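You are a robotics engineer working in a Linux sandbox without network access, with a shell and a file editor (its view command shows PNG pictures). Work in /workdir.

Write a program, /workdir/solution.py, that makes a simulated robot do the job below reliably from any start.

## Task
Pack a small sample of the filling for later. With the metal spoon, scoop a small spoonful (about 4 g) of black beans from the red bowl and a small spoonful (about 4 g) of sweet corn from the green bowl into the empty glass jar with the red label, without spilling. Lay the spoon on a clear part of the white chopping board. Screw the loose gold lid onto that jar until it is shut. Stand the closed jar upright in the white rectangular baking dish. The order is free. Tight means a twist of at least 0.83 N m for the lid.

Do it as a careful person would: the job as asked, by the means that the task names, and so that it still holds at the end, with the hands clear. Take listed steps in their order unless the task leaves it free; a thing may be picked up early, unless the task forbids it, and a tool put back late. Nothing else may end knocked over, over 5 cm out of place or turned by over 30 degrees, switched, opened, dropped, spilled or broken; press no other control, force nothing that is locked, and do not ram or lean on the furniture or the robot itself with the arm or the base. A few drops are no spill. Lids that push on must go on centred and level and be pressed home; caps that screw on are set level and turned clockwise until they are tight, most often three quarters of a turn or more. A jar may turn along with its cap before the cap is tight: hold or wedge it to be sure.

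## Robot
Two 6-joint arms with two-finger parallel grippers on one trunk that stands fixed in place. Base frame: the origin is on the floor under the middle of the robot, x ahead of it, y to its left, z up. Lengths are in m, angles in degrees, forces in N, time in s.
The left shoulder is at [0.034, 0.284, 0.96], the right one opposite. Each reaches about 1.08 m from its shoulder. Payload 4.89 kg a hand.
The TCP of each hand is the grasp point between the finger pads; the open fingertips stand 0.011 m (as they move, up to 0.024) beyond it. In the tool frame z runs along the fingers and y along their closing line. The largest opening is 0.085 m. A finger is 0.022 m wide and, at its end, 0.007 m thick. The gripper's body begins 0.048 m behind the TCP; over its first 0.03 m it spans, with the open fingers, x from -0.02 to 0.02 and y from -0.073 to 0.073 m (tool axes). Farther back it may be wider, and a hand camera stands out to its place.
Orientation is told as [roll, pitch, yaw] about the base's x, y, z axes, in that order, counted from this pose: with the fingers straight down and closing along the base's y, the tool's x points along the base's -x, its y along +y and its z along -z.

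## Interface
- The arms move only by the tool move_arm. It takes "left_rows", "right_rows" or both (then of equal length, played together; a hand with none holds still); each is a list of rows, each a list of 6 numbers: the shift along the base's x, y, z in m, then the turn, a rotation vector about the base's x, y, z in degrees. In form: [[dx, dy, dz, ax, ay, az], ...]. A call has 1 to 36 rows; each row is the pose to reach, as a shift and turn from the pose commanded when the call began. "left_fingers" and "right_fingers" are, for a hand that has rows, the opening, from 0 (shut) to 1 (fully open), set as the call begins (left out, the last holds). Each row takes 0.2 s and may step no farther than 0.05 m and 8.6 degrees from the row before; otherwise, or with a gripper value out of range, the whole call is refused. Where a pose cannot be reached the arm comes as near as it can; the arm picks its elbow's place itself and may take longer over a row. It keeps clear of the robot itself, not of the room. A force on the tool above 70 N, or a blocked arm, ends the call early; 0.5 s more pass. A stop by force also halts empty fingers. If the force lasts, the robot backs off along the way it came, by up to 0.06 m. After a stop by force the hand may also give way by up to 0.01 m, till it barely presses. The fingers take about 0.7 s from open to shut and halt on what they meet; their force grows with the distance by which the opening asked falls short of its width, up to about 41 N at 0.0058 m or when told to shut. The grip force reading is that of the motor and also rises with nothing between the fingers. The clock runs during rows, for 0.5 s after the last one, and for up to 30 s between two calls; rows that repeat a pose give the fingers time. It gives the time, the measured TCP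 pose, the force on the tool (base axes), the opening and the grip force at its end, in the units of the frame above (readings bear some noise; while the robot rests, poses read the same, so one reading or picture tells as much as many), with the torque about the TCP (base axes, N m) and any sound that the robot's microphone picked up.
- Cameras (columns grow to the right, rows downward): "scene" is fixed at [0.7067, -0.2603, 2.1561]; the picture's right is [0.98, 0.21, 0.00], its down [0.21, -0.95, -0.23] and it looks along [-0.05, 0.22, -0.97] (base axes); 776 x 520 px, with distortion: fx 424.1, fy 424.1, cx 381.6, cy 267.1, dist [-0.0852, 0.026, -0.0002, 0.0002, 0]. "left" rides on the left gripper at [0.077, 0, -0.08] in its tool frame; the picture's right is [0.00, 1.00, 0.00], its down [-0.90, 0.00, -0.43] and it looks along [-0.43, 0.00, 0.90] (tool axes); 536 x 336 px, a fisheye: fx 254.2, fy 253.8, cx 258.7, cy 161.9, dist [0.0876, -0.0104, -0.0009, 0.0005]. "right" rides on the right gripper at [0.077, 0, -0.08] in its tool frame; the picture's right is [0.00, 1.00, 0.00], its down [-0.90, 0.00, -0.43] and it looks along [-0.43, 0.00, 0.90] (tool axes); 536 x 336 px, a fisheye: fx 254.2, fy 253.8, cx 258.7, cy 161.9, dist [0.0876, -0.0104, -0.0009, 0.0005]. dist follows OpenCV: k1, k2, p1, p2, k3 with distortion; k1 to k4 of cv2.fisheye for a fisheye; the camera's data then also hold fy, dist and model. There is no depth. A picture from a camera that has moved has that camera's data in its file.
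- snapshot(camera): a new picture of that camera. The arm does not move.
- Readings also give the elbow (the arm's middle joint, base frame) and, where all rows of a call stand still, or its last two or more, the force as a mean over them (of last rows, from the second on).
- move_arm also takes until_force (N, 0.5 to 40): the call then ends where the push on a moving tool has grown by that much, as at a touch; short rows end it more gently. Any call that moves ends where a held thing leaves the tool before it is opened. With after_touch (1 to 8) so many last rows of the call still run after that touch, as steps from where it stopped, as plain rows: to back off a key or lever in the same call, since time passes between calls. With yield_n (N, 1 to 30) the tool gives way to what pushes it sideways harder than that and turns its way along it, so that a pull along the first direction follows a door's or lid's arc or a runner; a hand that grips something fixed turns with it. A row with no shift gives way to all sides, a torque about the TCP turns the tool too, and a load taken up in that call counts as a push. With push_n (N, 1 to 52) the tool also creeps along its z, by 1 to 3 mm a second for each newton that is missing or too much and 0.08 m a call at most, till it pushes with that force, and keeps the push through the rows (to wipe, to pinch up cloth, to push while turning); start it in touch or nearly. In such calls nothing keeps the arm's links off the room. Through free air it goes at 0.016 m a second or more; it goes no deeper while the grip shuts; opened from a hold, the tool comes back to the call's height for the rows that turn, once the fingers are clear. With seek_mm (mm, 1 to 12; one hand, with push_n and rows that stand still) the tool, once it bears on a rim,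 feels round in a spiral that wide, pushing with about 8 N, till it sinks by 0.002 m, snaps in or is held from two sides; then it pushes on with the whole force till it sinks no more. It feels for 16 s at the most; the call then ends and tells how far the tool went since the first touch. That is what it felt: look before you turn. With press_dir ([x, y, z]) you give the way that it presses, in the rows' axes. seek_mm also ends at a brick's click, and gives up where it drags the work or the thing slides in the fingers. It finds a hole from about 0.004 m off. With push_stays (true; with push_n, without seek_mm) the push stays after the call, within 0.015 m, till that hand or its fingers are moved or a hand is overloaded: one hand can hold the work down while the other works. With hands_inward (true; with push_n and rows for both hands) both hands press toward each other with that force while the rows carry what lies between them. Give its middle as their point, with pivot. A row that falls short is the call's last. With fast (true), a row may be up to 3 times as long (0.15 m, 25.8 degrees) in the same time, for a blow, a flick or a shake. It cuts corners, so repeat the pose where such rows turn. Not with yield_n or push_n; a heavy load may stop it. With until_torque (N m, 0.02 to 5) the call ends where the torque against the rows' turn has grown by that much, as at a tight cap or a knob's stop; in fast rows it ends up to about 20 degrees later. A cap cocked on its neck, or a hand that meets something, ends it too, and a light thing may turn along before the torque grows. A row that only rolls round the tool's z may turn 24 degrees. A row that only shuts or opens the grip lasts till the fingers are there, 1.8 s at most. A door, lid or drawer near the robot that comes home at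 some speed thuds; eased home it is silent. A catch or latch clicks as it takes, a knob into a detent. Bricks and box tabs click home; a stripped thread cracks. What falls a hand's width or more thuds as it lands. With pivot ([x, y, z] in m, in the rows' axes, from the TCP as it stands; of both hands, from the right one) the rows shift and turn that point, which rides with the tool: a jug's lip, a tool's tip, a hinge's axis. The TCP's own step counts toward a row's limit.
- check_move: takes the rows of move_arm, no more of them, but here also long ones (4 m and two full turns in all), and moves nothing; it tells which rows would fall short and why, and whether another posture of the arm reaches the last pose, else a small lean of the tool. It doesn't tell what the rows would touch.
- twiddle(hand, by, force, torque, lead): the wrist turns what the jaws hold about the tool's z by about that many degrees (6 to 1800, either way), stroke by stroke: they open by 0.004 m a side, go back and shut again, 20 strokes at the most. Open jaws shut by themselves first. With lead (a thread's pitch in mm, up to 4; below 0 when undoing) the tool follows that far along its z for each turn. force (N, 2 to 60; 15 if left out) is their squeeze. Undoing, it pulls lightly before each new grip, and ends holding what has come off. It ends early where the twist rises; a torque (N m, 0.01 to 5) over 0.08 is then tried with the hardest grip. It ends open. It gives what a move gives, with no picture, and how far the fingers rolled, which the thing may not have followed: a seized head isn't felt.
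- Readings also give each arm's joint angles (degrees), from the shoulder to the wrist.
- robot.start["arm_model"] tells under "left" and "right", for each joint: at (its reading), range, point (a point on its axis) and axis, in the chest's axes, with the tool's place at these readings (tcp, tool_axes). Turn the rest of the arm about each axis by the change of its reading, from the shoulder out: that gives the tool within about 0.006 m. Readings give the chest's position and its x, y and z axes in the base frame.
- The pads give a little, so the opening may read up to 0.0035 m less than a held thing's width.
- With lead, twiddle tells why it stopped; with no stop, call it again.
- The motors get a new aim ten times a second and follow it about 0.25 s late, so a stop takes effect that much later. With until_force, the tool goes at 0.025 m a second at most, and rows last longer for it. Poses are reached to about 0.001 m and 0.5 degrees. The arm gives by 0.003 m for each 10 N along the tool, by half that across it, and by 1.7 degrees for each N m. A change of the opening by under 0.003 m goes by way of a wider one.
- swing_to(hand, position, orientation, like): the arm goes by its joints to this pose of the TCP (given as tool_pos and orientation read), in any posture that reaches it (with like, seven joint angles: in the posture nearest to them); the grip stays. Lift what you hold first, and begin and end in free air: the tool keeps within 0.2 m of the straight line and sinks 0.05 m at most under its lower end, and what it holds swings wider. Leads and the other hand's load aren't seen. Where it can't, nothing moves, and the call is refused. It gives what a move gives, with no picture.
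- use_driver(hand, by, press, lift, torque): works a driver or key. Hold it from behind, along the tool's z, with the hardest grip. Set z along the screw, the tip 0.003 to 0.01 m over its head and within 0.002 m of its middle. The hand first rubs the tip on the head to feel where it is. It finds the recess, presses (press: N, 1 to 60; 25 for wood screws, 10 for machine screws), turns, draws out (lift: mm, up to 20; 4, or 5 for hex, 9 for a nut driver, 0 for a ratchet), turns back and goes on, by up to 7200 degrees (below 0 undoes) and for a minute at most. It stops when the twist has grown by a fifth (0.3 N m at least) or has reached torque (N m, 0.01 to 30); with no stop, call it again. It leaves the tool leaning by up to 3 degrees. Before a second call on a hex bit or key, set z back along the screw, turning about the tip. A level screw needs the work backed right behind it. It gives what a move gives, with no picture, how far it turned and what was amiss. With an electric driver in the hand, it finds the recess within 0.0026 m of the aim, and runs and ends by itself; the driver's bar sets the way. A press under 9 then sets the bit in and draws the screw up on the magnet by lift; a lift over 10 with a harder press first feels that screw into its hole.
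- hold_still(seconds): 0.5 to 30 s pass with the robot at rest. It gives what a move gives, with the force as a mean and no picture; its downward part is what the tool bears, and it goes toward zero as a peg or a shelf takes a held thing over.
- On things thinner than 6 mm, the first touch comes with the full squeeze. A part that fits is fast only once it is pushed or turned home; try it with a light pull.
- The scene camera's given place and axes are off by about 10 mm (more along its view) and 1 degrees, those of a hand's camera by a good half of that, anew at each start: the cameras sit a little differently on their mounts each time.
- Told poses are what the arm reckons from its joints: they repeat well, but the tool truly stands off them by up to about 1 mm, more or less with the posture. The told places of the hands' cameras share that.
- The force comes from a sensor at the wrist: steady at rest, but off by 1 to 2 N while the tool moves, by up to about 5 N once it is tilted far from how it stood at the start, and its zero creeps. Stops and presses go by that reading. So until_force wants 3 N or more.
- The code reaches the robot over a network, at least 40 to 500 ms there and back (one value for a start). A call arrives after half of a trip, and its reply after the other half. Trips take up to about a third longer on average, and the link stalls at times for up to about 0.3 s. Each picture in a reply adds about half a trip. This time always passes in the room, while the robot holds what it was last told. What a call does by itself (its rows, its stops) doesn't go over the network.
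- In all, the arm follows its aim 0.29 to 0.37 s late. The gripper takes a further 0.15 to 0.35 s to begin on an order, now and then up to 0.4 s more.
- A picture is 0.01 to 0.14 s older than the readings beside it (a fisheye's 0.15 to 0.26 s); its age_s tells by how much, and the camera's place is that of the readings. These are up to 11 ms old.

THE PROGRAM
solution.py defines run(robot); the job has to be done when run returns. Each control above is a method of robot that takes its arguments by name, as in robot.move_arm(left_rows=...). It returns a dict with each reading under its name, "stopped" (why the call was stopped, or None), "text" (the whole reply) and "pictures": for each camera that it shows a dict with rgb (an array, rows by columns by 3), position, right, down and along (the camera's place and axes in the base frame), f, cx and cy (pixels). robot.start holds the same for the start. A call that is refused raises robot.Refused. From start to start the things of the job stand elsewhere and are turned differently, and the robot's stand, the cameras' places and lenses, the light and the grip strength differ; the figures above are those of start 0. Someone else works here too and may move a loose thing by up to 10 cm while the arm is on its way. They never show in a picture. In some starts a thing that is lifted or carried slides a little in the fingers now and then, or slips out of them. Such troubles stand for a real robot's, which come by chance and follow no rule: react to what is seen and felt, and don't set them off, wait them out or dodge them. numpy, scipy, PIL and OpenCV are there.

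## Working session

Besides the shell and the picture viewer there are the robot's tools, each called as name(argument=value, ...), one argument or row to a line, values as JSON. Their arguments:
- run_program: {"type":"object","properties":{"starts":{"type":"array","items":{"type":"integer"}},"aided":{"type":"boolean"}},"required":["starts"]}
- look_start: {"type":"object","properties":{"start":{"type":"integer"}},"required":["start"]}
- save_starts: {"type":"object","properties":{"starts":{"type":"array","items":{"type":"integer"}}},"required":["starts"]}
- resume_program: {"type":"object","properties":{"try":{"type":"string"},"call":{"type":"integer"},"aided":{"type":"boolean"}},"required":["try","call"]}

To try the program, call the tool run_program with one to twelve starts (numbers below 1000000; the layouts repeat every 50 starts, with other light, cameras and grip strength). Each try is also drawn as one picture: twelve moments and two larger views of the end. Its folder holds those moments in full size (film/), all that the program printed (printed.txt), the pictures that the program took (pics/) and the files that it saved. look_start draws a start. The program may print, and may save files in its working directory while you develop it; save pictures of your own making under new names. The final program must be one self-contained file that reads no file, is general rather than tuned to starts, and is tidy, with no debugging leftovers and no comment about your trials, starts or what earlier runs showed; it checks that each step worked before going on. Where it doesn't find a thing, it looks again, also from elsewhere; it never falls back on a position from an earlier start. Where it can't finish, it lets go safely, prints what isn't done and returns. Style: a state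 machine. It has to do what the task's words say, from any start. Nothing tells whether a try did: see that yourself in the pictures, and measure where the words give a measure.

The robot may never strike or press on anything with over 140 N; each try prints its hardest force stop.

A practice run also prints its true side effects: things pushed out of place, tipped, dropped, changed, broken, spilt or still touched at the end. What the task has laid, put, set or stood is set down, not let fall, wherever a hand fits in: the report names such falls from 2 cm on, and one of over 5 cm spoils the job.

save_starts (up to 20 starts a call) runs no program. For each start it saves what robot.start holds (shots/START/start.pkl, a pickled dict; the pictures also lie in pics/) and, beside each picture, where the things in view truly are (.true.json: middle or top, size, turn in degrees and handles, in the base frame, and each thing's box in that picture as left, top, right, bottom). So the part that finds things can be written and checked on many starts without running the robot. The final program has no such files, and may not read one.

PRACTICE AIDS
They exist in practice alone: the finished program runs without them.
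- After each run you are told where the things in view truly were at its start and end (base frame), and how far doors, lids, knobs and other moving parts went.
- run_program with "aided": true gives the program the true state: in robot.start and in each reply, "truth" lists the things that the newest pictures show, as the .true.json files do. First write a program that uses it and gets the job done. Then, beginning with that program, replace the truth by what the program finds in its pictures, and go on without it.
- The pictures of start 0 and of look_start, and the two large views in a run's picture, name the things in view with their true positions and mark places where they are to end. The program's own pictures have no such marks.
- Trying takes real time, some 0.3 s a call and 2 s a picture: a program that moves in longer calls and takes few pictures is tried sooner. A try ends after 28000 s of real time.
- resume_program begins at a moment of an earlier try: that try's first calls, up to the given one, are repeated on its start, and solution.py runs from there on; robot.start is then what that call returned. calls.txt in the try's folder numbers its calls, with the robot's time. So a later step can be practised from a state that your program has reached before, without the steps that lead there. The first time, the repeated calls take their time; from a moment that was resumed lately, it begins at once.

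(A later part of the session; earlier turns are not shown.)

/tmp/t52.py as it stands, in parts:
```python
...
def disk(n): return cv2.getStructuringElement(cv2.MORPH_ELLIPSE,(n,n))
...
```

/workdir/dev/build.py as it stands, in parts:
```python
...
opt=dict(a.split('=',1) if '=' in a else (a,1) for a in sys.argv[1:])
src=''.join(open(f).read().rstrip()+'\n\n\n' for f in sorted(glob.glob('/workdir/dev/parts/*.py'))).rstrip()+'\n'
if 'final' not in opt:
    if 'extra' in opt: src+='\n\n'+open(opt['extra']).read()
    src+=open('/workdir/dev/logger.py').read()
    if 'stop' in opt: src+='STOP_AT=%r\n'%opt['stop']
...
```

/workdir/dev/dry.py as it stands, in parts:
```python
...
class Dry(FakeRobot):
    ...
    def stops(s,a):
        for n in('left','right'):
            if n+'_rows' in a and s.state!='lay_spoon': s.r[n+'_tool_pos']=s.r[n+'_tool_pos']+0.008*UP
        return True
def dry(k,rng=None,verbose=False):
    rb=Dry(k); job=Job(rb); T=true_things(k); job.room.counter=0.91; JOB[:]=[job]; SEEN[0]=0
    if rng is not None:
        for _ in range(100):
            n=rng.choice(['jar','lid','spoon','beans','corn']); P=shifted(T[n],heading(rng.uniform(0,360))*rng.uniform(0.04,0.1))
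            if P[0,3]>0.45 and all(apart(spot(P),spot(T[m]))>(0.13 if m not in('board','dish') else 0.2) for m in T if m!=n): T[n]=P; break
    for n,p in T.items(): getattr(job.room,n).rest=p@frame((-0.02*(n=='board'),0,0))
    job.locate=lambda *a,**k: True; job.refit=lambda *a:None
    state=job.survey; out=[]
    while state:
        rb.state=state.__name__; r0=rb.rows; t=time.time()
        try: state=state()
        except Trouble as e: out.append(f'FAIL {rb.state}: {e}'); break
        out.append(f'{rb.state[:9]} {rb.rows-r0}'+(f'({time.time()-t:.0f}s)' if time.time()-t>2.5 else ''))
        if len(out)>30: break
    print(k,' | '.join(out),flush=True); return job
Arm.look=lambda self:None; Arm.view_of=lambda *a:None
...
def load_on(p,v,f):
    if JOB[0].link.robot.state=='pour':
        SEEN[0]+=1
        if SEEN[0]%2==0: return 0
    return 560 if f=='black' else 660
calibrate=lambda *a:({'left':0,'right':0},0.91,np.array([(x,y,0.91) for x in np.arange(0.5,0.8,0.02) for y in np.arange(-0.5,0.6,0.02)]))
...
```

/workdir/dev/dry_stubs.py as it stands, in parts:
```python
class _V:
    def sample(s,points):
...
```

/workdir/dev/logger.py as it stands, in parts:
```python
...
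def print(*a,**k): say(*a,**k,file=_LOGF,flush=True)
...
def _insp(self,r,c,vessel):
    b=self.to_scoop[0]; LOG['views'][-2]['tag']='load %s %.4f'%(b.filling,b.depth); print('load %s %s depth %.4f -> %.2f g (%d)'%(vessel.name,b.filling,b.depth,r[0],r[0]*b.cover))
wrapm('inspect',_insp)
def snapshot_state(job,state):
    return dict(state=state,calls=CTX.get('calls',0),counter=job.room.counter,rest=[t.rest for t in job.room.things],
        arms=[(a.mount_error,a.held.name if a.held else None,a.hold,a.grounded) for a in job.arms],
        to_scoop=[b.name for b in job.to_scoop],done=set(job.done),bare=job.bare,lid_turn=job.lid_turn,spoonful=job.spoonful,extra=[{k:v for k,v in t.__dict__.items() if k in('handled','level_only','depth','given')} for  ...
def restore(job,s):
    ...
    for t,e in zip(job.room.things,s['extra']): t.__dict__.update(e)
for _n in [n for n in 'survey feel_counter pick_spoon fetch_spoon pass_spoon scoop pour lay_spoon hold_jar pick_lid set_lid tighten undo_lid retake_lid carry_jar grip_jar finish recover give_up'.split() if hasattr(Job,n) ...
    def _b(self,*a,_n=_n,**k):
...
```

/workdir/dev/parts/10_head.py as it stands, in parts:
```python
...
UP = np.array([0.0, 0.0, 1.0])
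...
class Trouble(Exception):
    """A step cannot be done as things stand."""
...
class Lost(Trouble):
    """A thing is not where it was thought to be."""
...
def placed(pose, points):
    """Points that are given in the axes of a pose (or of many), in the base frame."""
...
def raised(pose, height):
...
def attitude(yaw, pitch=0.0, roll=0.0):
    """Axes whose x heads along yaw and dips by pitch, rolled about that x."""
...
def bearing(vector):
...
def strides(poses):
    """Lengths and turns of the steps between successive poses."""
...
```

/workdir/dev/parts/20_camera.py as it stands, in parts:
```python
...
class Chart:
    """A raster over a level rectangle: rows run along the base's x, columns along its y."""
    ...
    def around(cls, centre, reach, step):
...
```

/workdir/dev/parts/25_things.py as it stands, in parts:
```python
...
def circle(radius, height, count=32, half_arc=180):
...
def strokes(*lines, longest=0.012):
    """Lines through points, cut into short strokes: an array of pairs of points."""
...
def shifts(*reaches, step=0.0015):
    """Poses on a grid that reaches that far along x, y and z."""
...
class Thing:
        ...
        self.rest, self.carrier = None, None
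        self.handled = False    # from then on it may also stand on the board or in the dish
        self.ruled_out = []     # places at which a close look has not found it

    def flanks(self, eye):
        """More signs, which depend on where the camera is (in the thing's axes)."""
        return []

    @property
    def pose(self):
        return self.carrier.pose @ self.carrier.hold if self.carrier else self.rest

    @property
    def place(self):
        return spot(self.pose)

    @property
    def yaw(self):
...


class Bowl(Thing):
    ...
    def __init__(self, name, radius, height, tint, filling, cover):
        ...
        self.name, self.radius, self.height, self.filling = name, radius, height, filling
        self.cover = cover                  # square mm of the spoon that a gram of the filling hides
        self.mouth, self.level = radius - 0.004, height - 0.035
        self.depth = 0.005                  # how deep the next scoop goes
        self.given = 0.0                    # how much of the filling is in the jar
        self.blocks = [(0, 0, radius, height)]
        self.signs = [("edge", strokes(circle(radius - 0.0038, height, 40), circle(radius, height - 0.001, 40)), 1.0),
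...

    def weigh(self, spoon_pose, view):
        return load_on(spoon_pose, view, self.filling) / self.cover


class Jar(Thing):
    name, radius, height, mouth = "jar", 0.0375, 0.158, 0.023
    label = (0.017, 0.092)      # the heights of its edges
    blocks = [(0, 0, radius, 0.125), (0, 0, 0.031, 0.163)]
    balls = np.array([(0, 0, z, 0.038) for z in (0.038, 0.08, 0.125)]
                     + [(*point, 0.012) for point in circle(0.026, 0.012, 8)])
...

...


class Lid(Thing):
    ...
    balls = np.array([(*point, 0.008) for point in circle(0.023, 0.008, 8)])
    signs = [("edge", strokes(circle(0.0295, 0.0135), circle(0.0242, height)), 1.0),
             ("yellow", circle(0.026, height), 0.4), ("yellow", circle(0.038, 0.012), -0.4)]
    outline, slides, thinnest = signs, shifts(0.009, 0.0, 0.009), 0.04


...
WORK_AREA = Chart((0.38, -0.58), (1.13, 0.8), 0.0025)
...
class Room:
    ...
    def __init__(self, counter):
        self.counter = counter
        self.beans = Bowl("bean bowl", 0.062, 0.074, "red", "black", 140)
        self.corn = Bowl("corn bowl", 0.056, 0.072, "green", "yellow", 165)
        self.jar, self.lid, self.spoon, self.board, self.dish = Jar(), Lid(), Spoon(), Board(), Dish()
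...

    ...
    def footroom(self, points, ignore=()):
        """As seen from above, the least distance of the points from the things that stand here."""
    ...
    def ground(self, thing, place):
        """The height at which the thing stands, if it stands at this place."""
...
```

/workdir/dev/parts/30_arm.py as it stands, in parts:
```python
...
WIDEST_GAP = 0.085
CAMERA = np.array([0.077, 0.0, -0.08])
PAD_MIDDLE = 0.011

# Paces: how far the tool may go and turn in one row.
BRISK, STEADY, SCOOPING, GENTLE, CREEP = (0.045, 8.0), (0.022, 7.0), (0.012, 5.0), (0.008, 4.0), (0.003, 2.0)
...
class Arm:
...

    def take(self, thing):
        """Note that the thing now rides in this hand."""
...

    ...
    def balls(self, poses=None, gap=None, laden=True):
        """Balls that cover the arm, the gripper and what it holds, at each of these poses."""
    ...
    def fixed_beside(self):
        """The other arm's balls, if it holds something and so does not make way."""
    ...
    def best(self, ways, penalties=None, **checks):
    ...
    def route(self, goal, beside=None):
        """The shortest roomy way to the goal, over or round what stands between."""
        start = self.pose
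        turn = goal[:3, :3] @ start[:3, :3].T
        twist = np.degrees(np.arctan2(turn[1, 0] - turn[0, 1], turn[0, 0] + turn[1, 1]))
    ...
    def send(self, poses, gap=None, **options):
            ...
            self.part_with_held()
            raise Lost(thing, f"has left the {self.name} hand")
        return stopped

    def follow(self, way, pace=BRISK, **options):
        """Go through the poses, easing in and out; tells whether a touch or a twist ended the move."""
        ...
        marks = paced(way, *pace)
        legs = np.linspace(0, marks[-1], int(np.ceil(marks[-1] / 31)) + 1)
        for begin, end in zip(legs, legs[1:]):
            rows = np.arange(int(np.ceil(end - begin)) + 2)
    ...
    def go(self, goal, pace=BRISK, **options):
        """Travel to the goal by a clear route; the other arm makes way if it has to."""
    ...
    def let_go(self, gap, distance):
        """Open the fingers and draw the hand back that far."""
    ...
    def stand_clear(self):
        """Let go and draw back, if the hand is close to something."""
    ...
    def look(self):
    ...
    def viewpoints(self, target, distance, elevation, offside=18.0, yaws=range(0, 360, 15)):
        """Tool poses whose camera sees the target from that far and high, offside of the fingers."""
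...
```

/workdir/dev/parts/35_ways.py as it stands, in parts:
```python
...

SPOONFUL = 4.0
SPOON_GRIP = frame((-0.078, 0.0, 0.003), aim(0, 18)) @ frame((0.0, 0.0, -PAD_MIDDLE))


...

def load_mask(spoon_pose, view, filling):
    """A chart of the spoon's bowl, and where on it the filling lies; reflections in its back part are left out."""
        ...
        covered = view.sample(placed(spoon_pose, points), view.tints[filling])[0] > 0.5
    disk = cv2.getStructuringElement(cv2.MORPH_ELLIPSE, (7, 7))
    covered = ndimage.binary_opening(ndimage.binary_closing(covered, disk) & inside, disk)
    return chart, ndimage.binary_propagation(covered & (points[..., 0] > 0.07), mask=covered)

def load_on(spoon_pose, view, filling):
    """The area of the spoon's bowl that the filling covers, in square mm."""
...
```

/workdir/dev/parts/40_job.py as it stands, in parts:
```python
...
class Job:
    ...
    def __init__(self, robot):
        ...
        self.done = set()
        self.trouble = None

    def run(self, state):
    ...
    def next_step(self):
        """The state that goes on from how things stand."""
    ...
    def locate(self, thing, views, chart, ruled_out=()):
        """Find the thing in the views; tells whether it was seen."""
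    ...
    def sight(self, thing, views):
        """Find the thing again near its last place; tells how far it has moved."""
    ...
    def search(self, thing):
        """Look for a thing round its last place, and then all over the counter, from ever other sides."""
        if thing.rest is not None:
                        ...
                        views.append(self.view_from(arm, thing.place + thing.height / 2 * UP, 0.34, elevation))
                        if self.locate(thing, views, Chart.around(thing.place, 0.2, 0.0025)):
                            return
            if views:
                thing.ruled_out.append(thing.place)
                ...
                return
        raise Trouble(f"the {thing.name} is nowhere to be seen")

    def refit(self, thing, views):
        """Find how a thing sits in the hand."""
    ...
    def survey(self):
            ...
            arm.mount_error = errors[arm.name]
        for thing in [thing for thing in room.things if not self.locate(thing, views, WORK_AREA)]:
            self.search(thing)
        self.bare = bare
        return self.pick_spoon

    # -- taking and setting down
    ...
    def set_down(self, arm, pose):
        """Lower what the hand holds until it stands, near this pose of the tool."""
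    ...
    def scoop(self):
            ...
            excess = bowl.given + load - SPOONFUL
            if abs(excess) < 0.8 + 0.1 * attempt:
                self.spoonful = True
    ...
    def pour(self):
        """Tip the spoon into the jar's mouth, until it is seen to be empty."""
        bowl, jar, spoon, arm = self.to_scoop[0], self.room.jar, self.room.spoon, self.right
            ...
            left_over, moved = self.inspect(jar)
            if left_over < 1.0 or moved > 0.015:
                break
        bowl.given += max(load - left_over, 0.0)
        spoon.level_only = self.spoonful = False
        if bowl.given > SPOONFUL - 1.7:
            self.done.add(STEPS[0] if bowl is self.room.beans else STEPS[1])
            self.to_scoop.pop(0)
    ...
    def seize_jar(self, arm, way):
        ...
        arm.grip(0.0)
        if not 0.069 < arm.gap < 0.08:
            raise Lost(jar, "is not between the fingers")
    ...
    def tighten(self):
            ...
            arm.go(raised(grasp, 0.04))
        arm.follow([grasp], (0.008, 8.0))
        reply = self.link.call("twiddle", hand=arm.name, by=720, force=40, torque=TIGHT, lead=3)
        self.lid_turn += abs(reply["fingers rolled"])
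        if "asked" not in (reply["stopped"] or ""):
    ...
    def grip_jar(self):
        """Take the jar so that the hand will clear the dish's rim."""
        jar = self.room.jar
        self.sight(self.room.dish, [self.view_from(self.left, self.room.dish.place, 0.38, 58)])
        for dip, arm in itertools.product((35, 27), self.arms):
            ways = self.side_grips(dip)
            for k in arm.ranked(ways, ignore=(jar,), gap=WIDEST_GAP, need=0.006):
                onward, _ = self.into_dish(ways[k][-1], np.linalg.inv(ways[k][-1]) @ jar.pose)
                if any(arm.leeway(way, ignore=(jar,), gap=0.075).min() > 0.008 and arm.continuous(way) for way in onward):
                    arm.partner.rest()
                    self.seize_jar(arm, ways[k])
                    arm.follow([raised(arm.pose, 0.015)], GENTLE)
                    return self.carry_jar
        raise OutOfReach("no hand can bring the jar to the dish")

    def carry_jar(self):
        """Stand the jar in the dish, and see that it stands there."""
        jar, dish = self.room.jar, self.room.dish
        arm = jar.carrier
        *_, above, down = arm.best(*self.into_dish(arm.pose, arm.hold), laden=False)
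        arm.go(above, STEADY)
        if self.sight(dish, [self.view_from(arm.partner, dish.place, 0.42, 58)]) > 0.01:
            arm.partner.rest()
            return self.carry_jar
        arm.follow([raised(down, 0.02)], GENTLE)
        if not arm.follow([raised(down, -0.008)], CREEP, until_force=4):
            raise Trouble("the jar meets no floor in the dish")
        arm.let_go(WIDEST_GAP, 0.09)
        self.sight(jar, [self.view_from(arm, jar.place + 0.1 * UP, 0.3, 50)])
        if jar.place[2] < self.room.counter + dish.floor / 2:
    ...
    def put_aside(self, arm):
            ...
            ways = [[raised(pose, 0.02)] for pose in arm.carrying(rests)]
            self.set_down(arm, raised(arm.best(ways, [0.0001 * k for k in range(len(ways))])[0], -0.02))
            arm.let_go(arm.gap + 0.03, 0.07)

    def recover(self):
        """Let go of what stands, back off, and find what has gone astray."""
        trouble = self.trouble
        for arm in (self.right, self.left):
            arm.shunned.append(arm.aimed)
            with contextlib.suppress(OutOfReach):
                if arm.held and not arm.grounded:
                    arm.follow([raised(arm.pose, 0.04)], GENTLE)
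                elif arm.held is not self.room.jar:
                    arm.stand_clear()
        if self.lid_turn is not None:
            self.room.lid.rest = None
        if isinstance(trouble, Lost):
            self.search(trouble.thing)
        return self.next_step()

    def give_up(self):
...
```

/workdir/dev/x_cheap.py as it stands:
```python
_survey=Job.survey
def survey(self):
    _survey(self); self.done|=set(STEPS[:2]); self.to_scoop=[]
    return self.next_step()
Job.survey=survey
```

```bash
cd /workdir; cp -r dev/parts /tmp/parts_bak1; python3 - <<'E'
import re
def sub(f,a,b):
    p='/workdir/dev/parts/'+f; s=open(p).read(); assert s.count(a)==1,(f,a,s.count(a)); open(p,'w').write(s.replace(a,b))
# lid
sub('25_things.py','''    signs = [("edge", strokes(circle(0.0295, 0.0135), circle(0.0242, height)), 1.0),
             ("yellow", circle(0.026, height), 0.4), ("yellow", circle(0.038, 0.012), -0.4)]
    outline, slides, thinnest = signs, shifts(0.009, 0.0, 0.009), 0.04
''','''    signs = [("edge", strokes(circle(0.0295, 0.0135)), 0.7), ("yellow", circle(0.026, height), 0.4),
             ("yellow", circle(0.038, 0.012), -0.4)]
    outline, slides, thinnest = signs, shifts(0.009, 0.0, 0.009), 0.04

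    def flanks(self, eye):
        return [("edge", strokes(circle(self.radius, 0.003, 16, 60)) @ attitude(bearing(eye)).T, 0.15)]
''')
# amounts
sub('25_things.py','''        self.cover = cover                  # square mm of the spoon that a gram of the filling hides
''','''        self.cover = cover                  # square mm of the spoon that a spoonful of the filling hides
''')
sub('25_things.py','''        self.given = 0.0                    # how much of the filling is in the jar
''','''        self.poured, self.given = 0.0, 0.0  # how much of the filling has left the spoon, and is in the jar
''')
sub('25_things.py','''        return load_on(spoon_pose, view, self.filling) / self.cover
''','''        """The mass of the heap on the spoon."""
        return SPOONFUL * (load_on(spoon_pose, view, self.filling) / self.cover) ** 1.5
''')
sub('25_things.py','"black", 140)','"black", 620)'); sub('25_things.py','"yellow", 165)','"yellow", 640)')
sub('35_ways.py','''    disk = cv2.getStructuringElement(cv2.MORPH_ELLIPSE, (7, 7))
    covered = ndimage.binary_opening(ndimage.binary_closing(covered, disk) & inside, disk)
''','''    covered = ndimage.binary_opening(ndimage.binary_closing(covered, disk(7)) & inside, disk(7))
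''')
sub('35_ways.py','''def load_mask(''','''def disk(cells):
    return cv2.getStructuringElement(cv2.MORPH_ELLIPSE, (cells, cells))


def load_mask(''')
open('/workdir/dev/parts/35_ways.py','a').write('''

def mass_in(jar, view, filling):
    """The mass of a filling that lies scattered on the jar's floor, as seen through its mouth."""
    chart = Chart.around((0.0, 0.0), 0.04, 0.0005)
    points = chart.points(0.008)
    inside = np.linalg.norm(points[..., :2], axis=2) < 0.034
    red, green, blue = np.moveaxis(np.log(view.sample(placed(jar.pose, points))[0] + 6), 2, 0)
    if filling == "black":
        covered = red < np.minimum(cv2.morphologyEx(red, cv2.MORPH_CLOSE, disk(31)) - 0.42, np.median(red[inside]) - 0.25)
    else:
        yellowness = green - blue - 0.5 * (red - green)
        covered = yellowness > np.percentile(yellowness[inside], 35) + 0.15
    covered = ndimage.binary_opening(ndimage.binary_closing(covered, disk(5)) & inside, disk(7))
    return float(covered.sum() * (1000 * chart.step) ** 2 / SCATTER)
''')
sub('35_ways.py','SPOONFUL = 4.0\n','SPOONFUL = 4.0\nSCATTER = 106           # square mm that a gram of either filling covers in a single layer\n')
sub('40_job.py','''            if abs(excess) < 0.8 + 0.1 * attempt:''','''            if load > 0.2 and abs(excess - 0.1) < 0.8 + 0.08 * attempt:''')
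sub('40_job.py','''            if left_over < 1.0 or moved > 0.015:
                break
        bowl.given += max(load - left_over, 0.0)
        spoon.level_only = self.spoonful = False
        if bowl.given > SPOONFUL - 1.7:
''','''            if left_over < 0.4 or moved > 0.015:
                break
        bowl.poured += max(load - left_over, 0.0)
        bowl.given = bowl.poured
        spoon.level_only = self.spoonful = False
        ways = [[pose] for distance, offside in ((0.13, 22), (0.15, 10))
                for pose in self.left.viewpoints(jar.place + jar.height * UP, distance, 90, offside)]
        with contextlib.suppress(OutOfReach):
            self.left.go(self.left.best(ways, need=0.01, beside=arm.balls()[0])[0])
            bowl.given = np.sqrt(bowl.poured * mass_in(jar, self.left.look(), bowl.filling))
        if bowl.given > SPOONFUL - 1.1:
''')
sub('40_job.py','"""Tip the spoon into the jar\'s mouth, until it is seen to be empty."""','"""Tip the spoon into the jar\'s mouth until it is seen to be empty, and see what has arrived."""')
# jar slide
sub('25_things.py','''    label = (0.017, 0.092)      # the heights of its edges
''','''    label = (0.017, 0.092)      # the heights of its edges
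    girth = 0.069               # a grip narrower than this no longer has it by the body
''')
sub('30_arm.py','''        start = self.pose
        turns =''','''        start, sagged = self.pose, self.sagging
        turns =''')
sub('30_arm.py','''            raise Lost(thing, f"has left the {self.name} hand")
''','''            raise Lost(thing, f"has left the {self.name} hand")
        if self.sagging and not sagged:
            raise Trouble(f"the jar has slid down in the {self.name} hand")
''')
sub('30_arm.py','''    def take(self, thing):''','''    @property
    def sagging(self):
        return self.held is self.room.jar and self.gap < Jar.girth

    def take(self, thing):''')
sub('30_arm.py','''        legs = np.linspace(0, marks[-1], int(np.ceil(marks[-1] / 31)) + 1)
''','''        calls = max(marks[-1] / 31, strides(way)[0].sum() / JAR_LEG if self.held is self.room.jar else 0.0)
        legs = np.linspace(0, marks[-1], int(np.ceil(calls)) + 1)
''')
sub('30_arm.py','''PAD_MIDDLE = 0.011
''','''PAD_MIDDLE = 0.011
JAR_LEG = 0.045         # how far the jar is carried between two readings of the grip
''')
sub('40_job.py','if not 0.069 < arm.gap < 0.08:','if not jar.girth < arm.gap < 0.08:')
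sub('40_job.py','''        arm.go(above, STEADY)
        if self.sight(dish,''','''        arm.go(raised(above, 0.05 * arm.sagging), STEADY)
        if self.sight(dish,''')
sub('40_job.py','''        arm.follow([raised(down, 0.02)], GENTLE)
        if not arm.follow([raised(down, -0.008)], CREEP, until_force=4):
            raise Trouble("the jar meets no floor in the dish")
        arm.let_go(WIDEST_GAP, 0.09)
''','''        self.stand_jar(arm)
''')
sub('40_job.py','''        *_, above, down = arm.best(''','''        *_, above, _ = arm.best(''')
sub('40_job.py','''    def carry_jar(self):''','''    def stand_jar(self, arm):
        """Lower the jar straight down until it stands, and let go."""
        drop = self.room.jar.place[2] - self.room.ground(self.room.jar, self.room.jar.place)
        if not arm.follow([raised(arm.pose, -drop - 0.008)], CREEP, until_force=4):
            raise Trouble("the jar meets no ground")
        arm.let_go(WIDEST_GAP, 0.09)

    def carry_jar(self):''')
sub('40_job.py','''        trouble = self.trouble
        for arm in (self.right, self.left):
            arm.shunned.append(arm.aimed)
            with contextlib.suppress(OutOfReach):
                if arm.held and not arm.grounded:
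                    arm.follow([raised(arm.pose, 0.04)], GENTLE)
                elif arm.held is not self.room.jar:
                    arm.stand_clear()
        if self.lid_turn is not None:
            self.room.lid.rest = None
        if isinstance(trouble, Lost):
            self.search(trouble.thing)
        return self.next_step()
''','''        jar = self.room.jar
        if isinstance(self.trouble, Lost):
            self.astray.add(self.trouble.thing)
        for arm in (self.right, self.left):
            arm.shunned.append(arm.aimed)
            with contextlib.suppress(OutOfReach):
                if arm.sagging and self.room.footroom(jar.place, (jar,)) > jar.radius:
                    self.astray.add(jar)
                    self.stand_jar(arm)
                elif arm.held and not arm.grounded:
                    arm.follow([raised(arm.pose, 0.04)], GENTLE)
                elif arm.held is not jar:
                    arm.stand_clear()
        if self.lid_turn is not None:
            self.room.lid.rest = None
        while self.astray:
            if not self.search(self.astray.pop()):
                return self.give_up
        return self.next_step()
''')
sub('40_job.py','''        self.trouble = None
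''','''        self.trouble, self.astray = None, set()
''')
sub('40_job.py','''        """Look for a thing round its last place, and then all over the counter, from ever other sides."""''','''        """Look for a thing round its last place, then all over the counter from ever other sides; tells if it is seen."""''')
sub('40_job.py','''                        if self.locate(thing, views, Chart.around(thing.place, 0.2, 0.0025)):
                            return
''','''                        if self.locate(thing, views, Chart.around(thing.place, 0.2, 0.0025)):
                            return True
''')
sub('40_job.py','''                return
        raise Trouble(f"the {thing.name} is nowhere to be seen")
''','''                return True
        print(f"the {thing.name} is nowhere to be seen")
        return False
''')
sub('40_job.py','''        for thing in [thing for thing in room.things if not self.locate(thing, views, WORK_AREA)]:
            self.search(thing)
        self.bare = bare
        return self.pick_spoon
''','''        unseen = [thing for thing in room.things if not self.locate(thing, views, WORK_AREA)]
        self.bare = bare
        return self.pick_spoon if all(map(self.search, unseen)) else self.give_up
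''')
sub('40_job.py','''        arm.follow([grasp], (0.008, 8.0))
''','''        arm.follow([grasp], (0.008, 8.0))
        arm.follow([grasp], CREEP)
''')
sub('40_job.py','''            self.set_down(arm, raised(arm.best(ways, [0.0001 * k for k in range(len(ways))])[0], -0.02))
''','''            best = arm.best(ways, [0.0001 * k for k in range(len(ways))], beside=arm.fixed_beside())
            self.set_down(arm, raised(best[0], -0.02))
''')
s=open('/workdir/dev/logger.py').read()
s=s.replace("-> %.2f g (%d)'%(vessel.name,b.filling,b.depth,r[0],r[0]*b.cover))","-> %.2f g (%d)'%(vessel.name,b.filling,b.depth,r[0],(r[0]/4)**(2/3)*b.cover))")
s=s.replace("'depth','given')","'depth','given','poured')")
s=s.replace("def snapshot_state(","_mass_in=mass_in\ndef mass_in(jar,view,f):\n    r=_mass_in(jar,view,f); view.entry['tag']='in jar'; print('load IN JAR %s %.2f g'%(f,r)); return r\ndef snapshot_state(")
s=s.replace("carry_jar grip_jar","carry_jar grip_jar right_jar")
open('/workdir/dev/logger.py','w').write(s)
s=open('/workdir/dev/dry.py').read()
s=s.replace("return 560 if f=='black' else 660","return 620\ndef mass_in(*a): SEENJ.append(1); return 4.0\nSEENJ=[]").replace("print(k,' | '.join(out),flush=True)","print(k,' | '.join(out),'injar',len(SEENJ),flush=True); SEENJ.clear()")
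open('/workdir/dev/dry.py','w').write(s)
E
python3 /tmp/t10.py lid; sh dev/dryall.sh | cut -c1-260
```

```text
  lid   survey     1.08/0.37 1.00/0.41 1.10/0.35 0.99/0.40 0.99/0.39 1.00/0.36 0.94/0.46 1.06/0.34 1.02/0.40 1.05/0.41 0.98/0.47 1.08/0.38 | err 2.9 2.1 1.3 0.8 3.5 2.0 0.0 0.5 1.3 1.8 0.6 1.6
  lid   lid        1.06/0.38 1.10/0.16 0.99/0.29 1.14/0.16 1.13/0.18 1.11/0.28 1.11/0.16 1.12/0.19 1.11/0.16 1.12/0.24 1.02/0.19 1.13/0.37 | err 3.5 2.3 2.2 2.0 2.5 2.6 1.3 2.6 2.5 1.8 1.5 2.7
0 survey 116 | pick_spoo 25 | pass_spoo 51 | scoop 69 | pour 63 | scoop 46 | pour 88 | lay_spoon 88 | hold_jar 39 | pick_lid 32 | set_lid 73 | tighten 48 | grip_jar 71 | carry_jar 128 injar 2
1 survey 116 | pick_spoo 39 | pass_spoo 61 | scoop 61 | pour 62 | scoop 46 | pour 72 | lay_spoon 90 | hold_jar 36 | pick_lid 33 | set_lid 72 | tighten 46 | grip_jar 67 | carry_jar 121 injar 2
2 survey 117 | pick_spoo 53 | pass_spoo 82 | scoop 64 | pour 70 | scoop 46 | pour 84 | lay_spoon 84 | hold_jar 34 | pick_lid 34 | set_lid 73 | tighten 48 | grip_jar 65 | carry_jar 111 injar 2
3 survey 118 | pick_spoo 57 | pass_spoo 80 | scoop 75 | pour 62 | scoop 46 | pour 82 | lay_spoon 85 | hold_jar 36 | pick_lid 34 | set_lid 75 | tighten 48 | grip_jar 68 | carry_jar 120 injar 2
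4 survey 117 | pick_spoo 28 | pass_spoo 52 | scoop 80 | pour 63 | scoop 46 | pour 81 | lay_spoon 79 | hold_jar 45 | pick_lid 34 | set_lid 74 | tighten 48 | grip_jar 57 | carry_jar 116 injar 2
5 survey 117 | pick_spoo 26 | pass_spoo 50 | scoop 65 | pour 72 | scoop 46 | pour 90 | lay_spoon 81 | hold_jar 34 | pick_lid 34 | set_lid 74 | tighten 48 | grip_jar 64 | carry_jar 113 injar 2
6 survey 115 | pick_spoo 42 | pass_spoo 65 | scoop 63 | pour 61 | scoop 48 | pour 72 | lay_spoon 89 | hold_jar 36 | pick_lid 34 | set_lid 76 | tighten 51 | grip_jar 70 | carry_jar 140 injar 2
7 survey 114 | pick_spoo 31 | pass_spoo 53 | scoop 69 | pour 76 | scoop 52 | pour 66 | lay_spoon 88 | hold_jar 39 | pick_lid 32 | set_lid 70 | tighten 40 | grip_jar 69 | carry_jar 152 injar 2
8 survey 113 | pick_spoo 25 | pass_spoo 46 | scoop 109 | pour 87 | scoop 115(6s) | pour 64 | lay_spoon 80 | hold_jar 37 | pick_lid 32 | set_lid 69 | tighten 46 | grip_jar 72 | carry_jar 148 injar 2
9 survey 116 | pick_spoo 43 | pass_spoo 66 | scoop 70 | pour 61 | scoop 46 | pour 83 | lay_spoon 87 | hold_jar 37 | pick_lid 32 | set_lid 72 | tighten 49 | grip_jar 70 | carry_jar 129 injar 2
10 survey 113 | pick_spoo 57 | pass_spoo 81 | scoop 69 | pour 66 | scoop 47 | pour 79 | lay_spoon 89 | hold_jar 59 | pick_lid 32 | set_lid 89 | tighten 49 | grip_jar 60 | carry_jar 137 injar 2
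11 survey 115 | pick_spoo 26 | pass_spoo 46 | scoop 62 | pour 64 | scoop 44 | pour 86 | lay_spoon 86 | hold_jar 36 | pick_lid 32 | set_lid 73 | tighten 48 | grip_jar 66 | carry_jar 140 injar 2
12 survey 116 | pick_spoo 46 | pass_spoo 68 | scoop 67 | pour 72 | scoop 44 | pour 71 | lay_spoon 83 | hold_jar 37 | pick_lid 34 | set_lid 73 | tighten 45 | grip_jar 70 | carry_jar 110 injar 2
13 survey 120 | pick_spoo 26 | pass_spoo 48 | scoop 71 | pour 65 | scoop 52 | pour 76 | lay_spoon 88 | hold_jar 37 | pick_lid 32 | set_lid 74 | tighten 46 | grip_jar 66 | carry_jar 117 injar 2
14 survey 112 | pick_spoo 29 | pass_spoo 51 | scoop 62 | pour 75 | scoop 45 | pour 103(5s) | lay_spoon 89 | hold_jar 39 | pick_lid 29 | set_lid 72 | tighten 44 | grip_jar 69 | carry_jar 128 injar 2
15 survey 117 | pick_spoo 27 | pass_spoo 48 | scoop 68 | pour 67 | scoop 45 | pour 85 | lay_spoon 83 | hold_jar 37 | pick_lid 34 | set_lid 72 | tighten 48 | grip_jar 68 | carry_jar 124 injar 2
16 survey 115 | pick_spoo 43 | pass_spoo 66 | scoop 64 | pour 74 | scoop 47 | pour 77 | lay_spoon 85 | hold_jar 37 | pick_lid 32 | set_lid 73 | tighten 46 | grip_jar 67 | carry_jar 110 injar 2
17 survey 117 | pick_spoo 46 | pass_spoo 69 | scoop 64 | pour 74 | scoop 53 | pour 61 | lay_spoon 82 | hold_jar 51 | pick_lid 34 | set_lid 74 | tighten 42 | grip_jar 60 | carry_jar 138 injar 2
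18 survey 117 | pick_spoo 41 | pass_spoo 63 | scoop 65 | pour 70 | scoop 46 | pour 85 | lay_spoon 80 | hold_jar 34 | pick_lid 34 | set_lid 72 | tighten 48 | grip_jar 65 | carry_jar 109 injar 2
19 survey 118 | pick_spoo 24 | pass_spoo 46 | scoop 68 | pour 60 | scoop 45 | pour 109 | lay_spoon 88 | hold_jar 62 | pick_lid 32 | set_lid 87 | tighten 48 | grip_jar 56 | carry_jar 113 injar 2
```

```bash
cd /workdir; python3 dev/build.py extra=dev/x_cheap.py
```

```text
(no output)
```

run_program(
  starts=[55,105,51,53,56,59],
  aided=true,
)

```text
start 55: the program ran to its end; ended at 264 s after 102 calls; force stops 0; side effects: none; picture: runs/023_start55/film.png
truly, at the start (base frame, m): spoon middle [0.637, 0.455, 0.919], turned 77.0 degrees; bean bowl middle [0.512, 0.343, 0.947], turned 96.0 degrees; sauce jar middle [0.702, 0.042, 0.989], turned -40.0 degrees; corn bowl middle [0.557, -0.143, 0.946], turned -174.0 degrees; chopping board top [0.91, -0.27, 0.919], turned -88.0 degrees; dish top [0.931, 0.178, 0.916], turned -80.0 degrees; lid middle [0.55, -0.3, 0.917], turned -90.0 degrees
truly, at the end (base frame, m): spoon middle [0.833, -0.231, 0.928], turned 77.0 degrees; bean bowl middle [0.512, 0.343, 0.947], turned 96.0 degrees; sauce jar middle [0.91, 0.175, 0.995], turned -45.0 degrees; corn bowl middle [0.557, -0.143, 0.946], turned -174.0 degrees; chopping board top [0.91, -0.27, 0.919], turned -88.0 degrees; lid middle [0.91, 0.175, 1.071], turned 103.0 degrees; baking dish middle [0.931, 0.178, 0.94], turned -80.0 degrees; jalapeno piece middle [0.937, -0.19, 0.923], turned -90.0 degrees; jalapeno piece middle [0.9, -0.228, 0.928], turned -99.0 degrees; jalapeno piece middle [0.937, -0.209, 0.924], turned -90.0 degrees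; jalapeno piece middle [0.924, -0.226, 0.929], turned -86.0 degrees; jalapeno piece middle [0.908, -0.231, 0.927], turned -87.0 degrees; jalapeno piece middle [0.918, -0.223, 0.923], turned -90.0 degrees; jalapeno piece middle [0.927, -0.22, 0.922], turned -90.0 degrees; jalapeno piece middle [0.899, -0.241, 0.926], turned -68.0 degrees; jalapeno piece middle [0.916, -0.237, 0.925], turned -112.0 degrees
truly, parts that move: top drawer unit drawer slides from 0 (shut) to 475 (open) mm: 0 at the start, 0 to 0 on the way, 0 at the end; dial turns from 0 (shut) to 355 (open) degrees: 0 at the start, 0 to 0 on the way, 0 at the end
['beans in the jar', 'corn in the jar', 'jar in the dish', 'lid tight', 'spoon on the board']

start 105: the program ran to its end; ended at 290 s after 102 calls; force stops 0; side effects: none; picture: runs/023_start105/film.png
truly, at the start (base frame, m): spoon middle [0.637, 0.455, 0.919], turned 77.0 degrees; bean bowl middle [0.512, 0.343, 0.947], turned 96.0 degrees; sauce jar middle [0.702, 0.042, 0.989], turned -40.0 degrees; corn bowl middle [0.557, -0.143, 0.946], turned -174.0 degrees; chopping board top [0.91, -0.27, 0.919], turned -88.0 degrees; dish top [0.931, 0.178, 0.916], turned -80.0 degrees; lid middle [0.55, -0.3, 0.917], turned -90.0 degrees
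truly, at the end (base frame, m): spoon middle [0.834, -0.23, 0.928], turned 76.0 degrees; bean bowl middle [0.512, 0.343, 0.947], turned 96.0 degrees; sauce jar middle [0.91, 0.173, 0.995], turned -45.0 degrees; corn bowl middle [0.557, -0.143, 0.946], turned -174.0 degrees; chopping board top [0.91, -0.27, 0.919], turned -88.0 degrees; lid middle [0.91, 0.173, 1.07], turned 98.0 degrees; baking dish middle [0.931, 0.178, 0.94], turned -80.0 degrees; jalapeno piece middle [0.937, -0.19, 0.923], turned -90.0 degrees; jalapeno piece middle [0.9, -0.228, 0.928], turned -99.0 degrees; jalapeno piece middle [0.937, -0.209, 0.924], turned -90.0 degrees; jalapeno piece middle [0.924, -0.226, 0.929], turned -86.0 degrees; jalapeno piece middle [0.908, -0.231, 0.927], turned -87.0 degrees; jalapeno piece middle [0.913, -0.246, 0.929], turned 175.0 degrees; jalapeno piece middle [0.928, -0.244, 0.932], turned -86.0 degrees; jalapeno piece middle [0.895, -0.249, 0.922], turned -90.0 degrees; jalapeno piece middle [0.886, -0.264, 0.927], turned -91.0 degrees
truly, parts that move: top drawer unit drawer slides from 0 (shut) to 475 (open) mm: 0 at the start, 0 to 0 on the way, 0 at the end; dial turns from 0 (shut) to 355 (open) degrees: 0 at the start, 0 to 0 on the way, 0 at the end
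['beans in the jar', 'corn in the jar', 'jar in the dish', 'lid tight', 'spoon on the board']

start 51: the program ran to its end; ended at 289 s after 106 calls; force stops 0; side effects: none; picture: runs/023_start51/film.png
truly, at the start (base frame, m): spoon middle [0.633, 0.449, 0.919], turned -125.0 degrees; bean bowl middle [0.672, 0.132, 0.947], turned 162.0 degrees; sauce jar middle [0.664, -0.024, 0.989], turned -84.0 degrees; corn bowl middle [0.708, -0.234, 0.946], turned -180.0 degrees; chopping board top [0.96, -0.27, 0.919], turned -88.0 degrees; dish top [0.97, 0.233, 0.916], turned -140.0 degrees
truly, at the end (base frame, m): spoon middle [0.882, -0.229, 0.928], turned 74.0 degrees; bean bowl middle [0.672, 0.132, 0.947], turned 162.0 degrees; sauce jar middle [0.957, 0.25, 0.995], turned -155.0 degrees; corn bowl middle [0.708, -0.234, 0.946], turned -180.0 degrees; chopping board top [0.96, -0.27, 0.919], turned -88.0 degrees; dish top [0.97, 0.233, 0.916], turned -140.0 degrees; lid middle [0.957, 0.25, 1.07], turned 19.0 degrees; baking dish middle [0.97, 0.233, 0.94], turned -140.0 degrees; jalapeno piece middle [0.987, -0.19, 0.923], turned -90.0 degrees; jalapeno piece middle [0.987, -0.208, 0.924], turned -90.0 degrees; jalapeno piece middle [0.95, -0.228, 0.928], turned -99.0 degrees; jalapeno piece middle [0.958, -0.221, 0.922], turned -89.0 degrees; jalapeno piece middle [0.974, -0.226, 0.929], turned -86.0 degrees; jalapeno piece middle [0.958, -0.231, 0.927], turned -87.0 degrees; jalapeno piece middle [0.968, -0.223, 0.923], turned -90.0 degrees; jalapeno piece middle [0.945, -0.231, 0.922], turned -94.0 degrees
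truly, parts that move: top drawer unit drawer slides from 0 (shut) to 475 (open) mm: 0 at the start, 0 to 0 on the way, 0 at the end; second drawer unit drawer slides from 0 (shut) to 475 (open) mm: 0 at the start, 0 to 0 on the way, 0 at the end; dial turns from 0 (shut) to 355 (open) degrees: 0 at the start, 0 to 0 on the way, 0 at the end
['beans in the jar', 'corn in the jar', 'jar in the dish', 'lid tight', 'spoon on the board']

start 53: the program ran to its end; ended at 311 s after 109 calls; force stops 0; side effects: none; picture: runs/023_start53/film.png
truly, at the start (base frame, m): spoon middle [0.573, 0.405, 0.919], turned 3.0 degrees; bean bowl middle [0.551, 0.199, 0.947], turned 18.0 degrees; sauce jar middle [0.576, 0.054, 0.989], turned 47.0 degrees; corn bowl middle [0.674, -0.201, 0.946], turned 29.0 degrees; chopping board top [0.91, -0.27, 0.919], turned -88.0 degrees; dish top [0.944, 0.211, 0.916], turned -158.0 degrees; lid middle [0.55, -0.3, 0.917], turned -90.0 degrees
truly, at the end (base frame, m): spoon middle [0.833, -0.23, 0.928], turned 78.0 degrees; bean bowl middle [0.551, 0.199, 0.947], turned 18.0 degrees; sauce jar middle [0.938, 0.235, 0.995], turned -29.0 degrees; corn bowl middle [0.674, -0.201, 0.946], turned 29.0 degrees; chopping board top [0.91, -0.27, 0.919], turned -88.0 degrees; dish top [0.944, 0.211, 0.916], turned -158.0 degrees; lid middle [0.938, 0.235, 1.07], turned 13.0 degrees; jalapeno piece middle [0.937, -0.19, 0.923], turned -90.0 degrees; baking dish middle [0.944, 0.211, 0.94], turned -158.0 degrees; jalapeno piece middle [0.922, -0.206, 0.922], turned -92.0 degrees; jalapeno piece middle [0.937, -0.208, 0.924], turned -90.0 degrees; jalapeno piece middle [0.908, -0.221, 0.922], turned -89.0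 degrees; jalapeno piece middle [0.924, -0.226, 0.929], turned -86.0 degrees; jalapeno piece middle [0.9, -0.228, 0.928], turned -99.0 degrees; jalapeno piece middle [0.927, -0.22, 0.922], turned -90.0 degrees; jalapeno piece middle [0.918, -0.223, 0.923], turned -90.0 degrees
truly, parts that move: dial turns from 0 (shut) to 355 (open) degrees: 0 at the start, 0 to 0 on the way, 0 at the end; kitchen scale tare button slides from 0 (shut) to 2 (open) mm: -0 at the start, -0 to -0 on the way, -0 at the end
['beans in the jar', 'corn in the jar', 'jar in the dish', 'lid tight', 'spoon on the board']

start 56: the program ran to its end; ended at 366 s after 124 calls; force stops 0; side effects: none; picture: runs/023_start56/film.png
truly, at the start (base frame, m): spoon middle [0.49, 0.508, 0.919], turned -98.0 degrees; bean bowl middle [0.63, 0.125, 0.947], turned 178.0 degrees; sauce jar middle [0.478, 0.172, 0.989], turned 178.0 degrees; corn bowl middle [0.625, -0.083, 0.946], turned 65.0 degrees; chopping board top [0.91, -0.22, 0.919], turned -88.0 degrees; dish top [0.924, 0.213, 0.916], turned -152.0 degrees; lid middle [0.55, -0.25, 0.917], turned -90.0 degrees
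truly, at the end (base frame, m): spoon middle [0.833, -0.179, 0.928], turned 78.0 degrees; bean bowl middle [0.63, 0.125, 0.947], turned 178.0 degrees; sauce jar middle [0.915, 0.233, 0.995], turned 85.0 degrees; corn bowl middle [0.625, -0.083, 0.946], turned 65.0 degrees; chopping board top [0.91, -0.22, 0.919], turned -88.0 degrees; dish top [0.924, 0.213, 0.916], turned -152.0 degrees; lid middle [0.915, 0.233, 1.07], turned -2.0 degrees; jalapeno piece middle [0.937, -0.14, 0.923], turned -90.0 degrees; jalapeno piece middle [0.928, -0.153, 0.921], turned -82.0 degrees; jalapeno piece middle [0.922, -0.157, 0.922], turned -92.0 degrees; jalapeno piece middle [0.937, -0.159, 0.924], turned -90.0 degrees; jalapeno piece middle [0.9, -0.178, 0.928], turned -99.0 degrees; jalapeno piece middle [0.908, -0.171, 0.922], turned -89.0 degrees; jalapeno piece middle [0.924, -0.176, 0.929], turned -86.0 degrees; jalapeno piece middle [0.908, -0.181, 0.927], turned -87.0 degrees; jalapeno piece middle [0.918, -0.173, 0.923], turned -90.0 degrees
truly, parts that move: top drawer unit drawer slides from 0 (shut) to 475 (open) mm: 0 at the start, 0 to 0 on the way, 0 at the end; second drawer unit drawer slides from 0 (shut) to 475 (open) mm: 0 at the start, 0 to 0 on the way, 0 at the end; gas range front left knob turns from 0 (shut) to 160 (open) degrees: 0 at the start, 0 to 0 on the way, 0 at the end; dial turns from 0 (shut) to 355 (open) degrees: 0 at the start, 0 to 0 on the way, 0 at the end
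['beans in the jar', 'corn in the jar', 'jar in the dish', 'lid tight', 'spoon on the board']

start 59: the program ran to its end; ended at 286 s after 108 calls; force stops 0; side effects: none; picture: runs/023_start59/film.png
truly, at the start (base frame, m): spoon middle [0.626, 0.415, 0.919], turned -90.0 degrees; bean bowl middle [0.66, 0.162, 0.947], turned -5.0 degrees; sauce jar middle [0.507, 0.096, 0.989], turned 3.0 degrees; corn bowl middle [0.62, -0.062, 0.946], turned -1.0 degrees; chopping board top [0.91, -0.22, 0.919], turned -88.0 degrees; dish top [0.926, 0.265, 0.916], turned -65.0 degrees; lid middle [0.55, -0.25, 0.917], turned -90.0 degrees
truly, at the end (base frame, m): spoon middle [0.833, -0.177, 0.928], turned 76.0 degrees; bean bowl middle [0.66, 0.162, 0.947], turned -5.0 degrees; sauce jar middle [0.907, 0.255, 0.995], turned 115.0 degrees; corn bowl middle [0.62, -0.062, 0.946], turned -1.0 degrees; chopping board top [0.91, -0.22, 0.919], turned -88.0 degrees; lid middle [0.907, 0.255, 1.071], turned -153.0 degrees; baking dish middle [0.926, 0.265, 0.94], turned -65.0 degrees; jalapeno piece middle [0.937, -0.14, 0.923], turned -90.0 degrees; jalapeno piece middle [0.937, -0.158, 0.924], turned -90.0 degrees; jalapeno piece middle [0.908, -0.171, 0.922], turned -89.0 degrees; jalapeno piece middle [0.928, -0.194, 0.932], turned -86.0 degrees; chopping board middle [0.91, -0.2, 0.914], turned -88.0 degrees; jalapeno piece middle [0.929, -0.207, 0.926], turned -74.0 degrees; jalapeno piece middle [0.936, -0.202, 0.923], turned -87.0 degrees; jalapeno piece middle [0.913, -0.214, 0.926], turned -95.0 degrees; jalapeno piece middle [0.924, -0.212, 0.922], turned -90.0 degrees
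truly, parts that move: dial turns from 0 (shut) to 355 (open) degrees: 0 at the start, 0 to 0 on the way, 0 at the end
['beans in the jar', 'corn in the jar', 'jar in the dish', 'lid tight', 'spoon on the board']
```

```bash
cd /workdir; cat > dev/brief.sh <<'E'
for d in "$@"; do echo "### $d $(tail -1 $d/log.txt)"; grep -E "^[a-z_]+: |nowhere|Not done|Trace|Error|^load|rolled|SHORT|sound|heard" $d/log.txt | cut -c1-150; grep -E "push: lid" $d/log.txt | head -2 | cut -c1-110; grep -E "^== " $d/log.txt | awk '{printf "%s ", $2}'; echo; grep -E "refit" $d/log.txt | awk '{print}' | sed -E 's/ +/ /g; s/views \[[^]]*\] //' | cut -c1-110 | head -${N:-0}; done
E
N=3 sh dev/brief.sh runs/023*
```

```text
### runs/023_start105 end t=290
  197 SHORT right miss [-1. -2. -4.] at [0.6975, 0.0367, 1.0782] [-0.8, 0.3, -0.2] q [26.0, 42.4, 0.0, 40.6, 82.4, 90.6, 26.1] ["right joints allow a 
  rolled 78.0 3 gaps 0.0732 0.0753
  push: lid at 0.0100 [6.1, 6.7, 7.6] [0.43, -0.3, 0.04] [-2.5 -1.9]
  push: lid at 0.0107 [3.3, 5.5, 5.8] [-0.06, -0.49, 0.05] [-2.2 -2.5]
survey pick_spoon pass_spoon lay_spoon hold_jar pick_lid set_lid tighten grip_jar carry_jar 
 76 refit spoon 0.82 shift [-0.5 -0.1 0.2] turn [ 6. 0.7 -0.2] err [ 1.6 -1.1 -0.1]
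 110 refit spoon 1.13 shift [ 0. -0.4 -1.9] turn [-3. -1. 0.] err [ 0.7 -0.6 -1.1]
### runs/023_start51 end t=289
  195 SHORT right miss [-1. -4. -4.] at [0.661, -0.0311, 1.0775] [0.1, -0.3, -0.4] q [22.1, 29.6, 0.0, 61.9, 91.8, 90.0, 22.5] ["right joints allow a 
  rolled 78.0 3 gaps 0.0751 0.074
  push: lid at 0.0073 [2.7, 9.0, 7.7] [0.25, -0.42, -0.04] [-0.7 -1.6]
  push: lid at 0.0076 [3.7, 9.0, 6.0] [-0.07, -0.16, 0.08] [-0.3 -2.1]
survey pick_spoon pass_spoon lay_spoon hold_jar pick_lid set_lid tighten grip_jar carry_jar 
 78 refit spoon 0.79 shift [ 0.2 -0.5 -1. ] turn [7.5 3. 0.2] err [ 2. 0.7 -1.1]
 111 refit spoon 1.12 shift [ 0.4 0. -1.6] turn [-7.5 0.2 0.7] err [ 1.6 -0.1 -2.4]
### runs/023_start53 end t=311
  209 SHORT right miss [-0.  2. -2.] at [0.5761, 0.0567, 1.0787] [-0.7, 0.3, 0.0] q [31.9, 28.2, 0.0, 63.6, 91.2, 90.4, 31.8] ["right joints allow a t
  rolled 77.0 3 gaps 0.0737 0.0737
  push: lid at 0.0076 [0.7, -0.4, 2.3] [0.0, 0.04, 0.03] [-2.2  0.9]
  push: lid at 0.0081 [1.9, -1.6, 4.8] [0.01, 0.02, 0.06] [-1.4  0.9]
survey pick_spoon pass_spoon lay_spoon hold_jar pick_lid set_lid tighten grip_jar carry_jar 
 93 refit spoon 0.64 shift [-1.3 -2.6 -0.7] turn [-6. -0.7 -1.5] err [ 1.4 0.6 -1.5]
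 130 refit spoon 1.11 shift [1. 0.3 0.4] turn [4.5 0.6 0.8] err [ 1.5 1.1 -1.5]
### runs/023_start55 end t=264
  rolled 80.0 3 gaps 0.0733 0.0755
  push: lid at 0.0095 [-0.2, 0.0, 1.5] [0.02, -0.03, -0.02] [ 2.3 -1.6]
  push: lid at 0.0103 [0.4, 0.4, 4.5] [-0.01, 0.02, 0.08] [ 2.3 -1.9]
survey pick_spoon pass_spoon lay_spoon hold_jar pick_lid set_lid tighten grip_jar carry_jar 
 72 refit spoon 0.95 shift [ 0.2 0.3 -2. ] turn [ 0. -1.2 1.6] err [ 1.2 1.6 -2.2]
 104 refit spoon 1.16 shift [-1.4 0.2 -6.2] turn [ 0. 2.9 -0.4] err [-0.7 0.2 -4.9]
### runs/023_start56 end t=365
  rolled 61.0 3 gaps 0.073 0.0741
  push: lid at 0.0080 [-3.4, 0.8, 7.2] [0.07, 0.18, -0.02] [-1.3  0.9]
  push: lid at 0.0087 [0.3, 0.1, 4.7] [0.11, 0.1, 0.03] [-0.9  1.2]
survey pick_spoon pass_spoon lay_spoon hold_jar pick_lid set_lid tighten grip_jar carry_jar 
 130 refit spoon 1.03 shift [ 0.5 -2.6 -0.3] turn [-6. 0.3 -0.8] err [ 1.8 0.2 -0.8]
 163 refit spoon 1.07 shift [ 1. 0.6 -0. ] turn [ 4.5 -0.7 1. ] err [ 1.2 0.8 -2. ]
### runs/023_start59 end t=286
  191 SHORT right miss [-1.  1. -3.] at [0.5064, 0.0965, 1.0786] [0.0, -0.3, -0.2] q [37.9, 24.7, 0.0, 69.2, 94.1, 90.2, 38.1] ["right joints allow a 
  rolled 61.0 3 gaps 0.0728 0.074
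  push: lid at 0.0075 [-0.6, -2.8, 8.2] [-0.02, 0.05, -0.07] [-0.2  1.2]
  push: lid at 0.0080 [-0.3, -0.2, 6.0] [-0.03, 0.08, 0.04] [-0.  1.]
survey pick_spoon pass_spoon lay_spoon hold_jar pick_lid set_lid tighten grip_jar carry_jar 
 79 refit spoon 0.64 shift [-1.7 -0.1 -2.4] turn [ 3. -0.7 0.4] err [ 1.1 0.3 -1.8]
 109 refit spoon 1.03 shift [ 0. -1. -1.1] turn [-3. -0.4 0. ] err [ 1.4 -0.6 -3.2]
```

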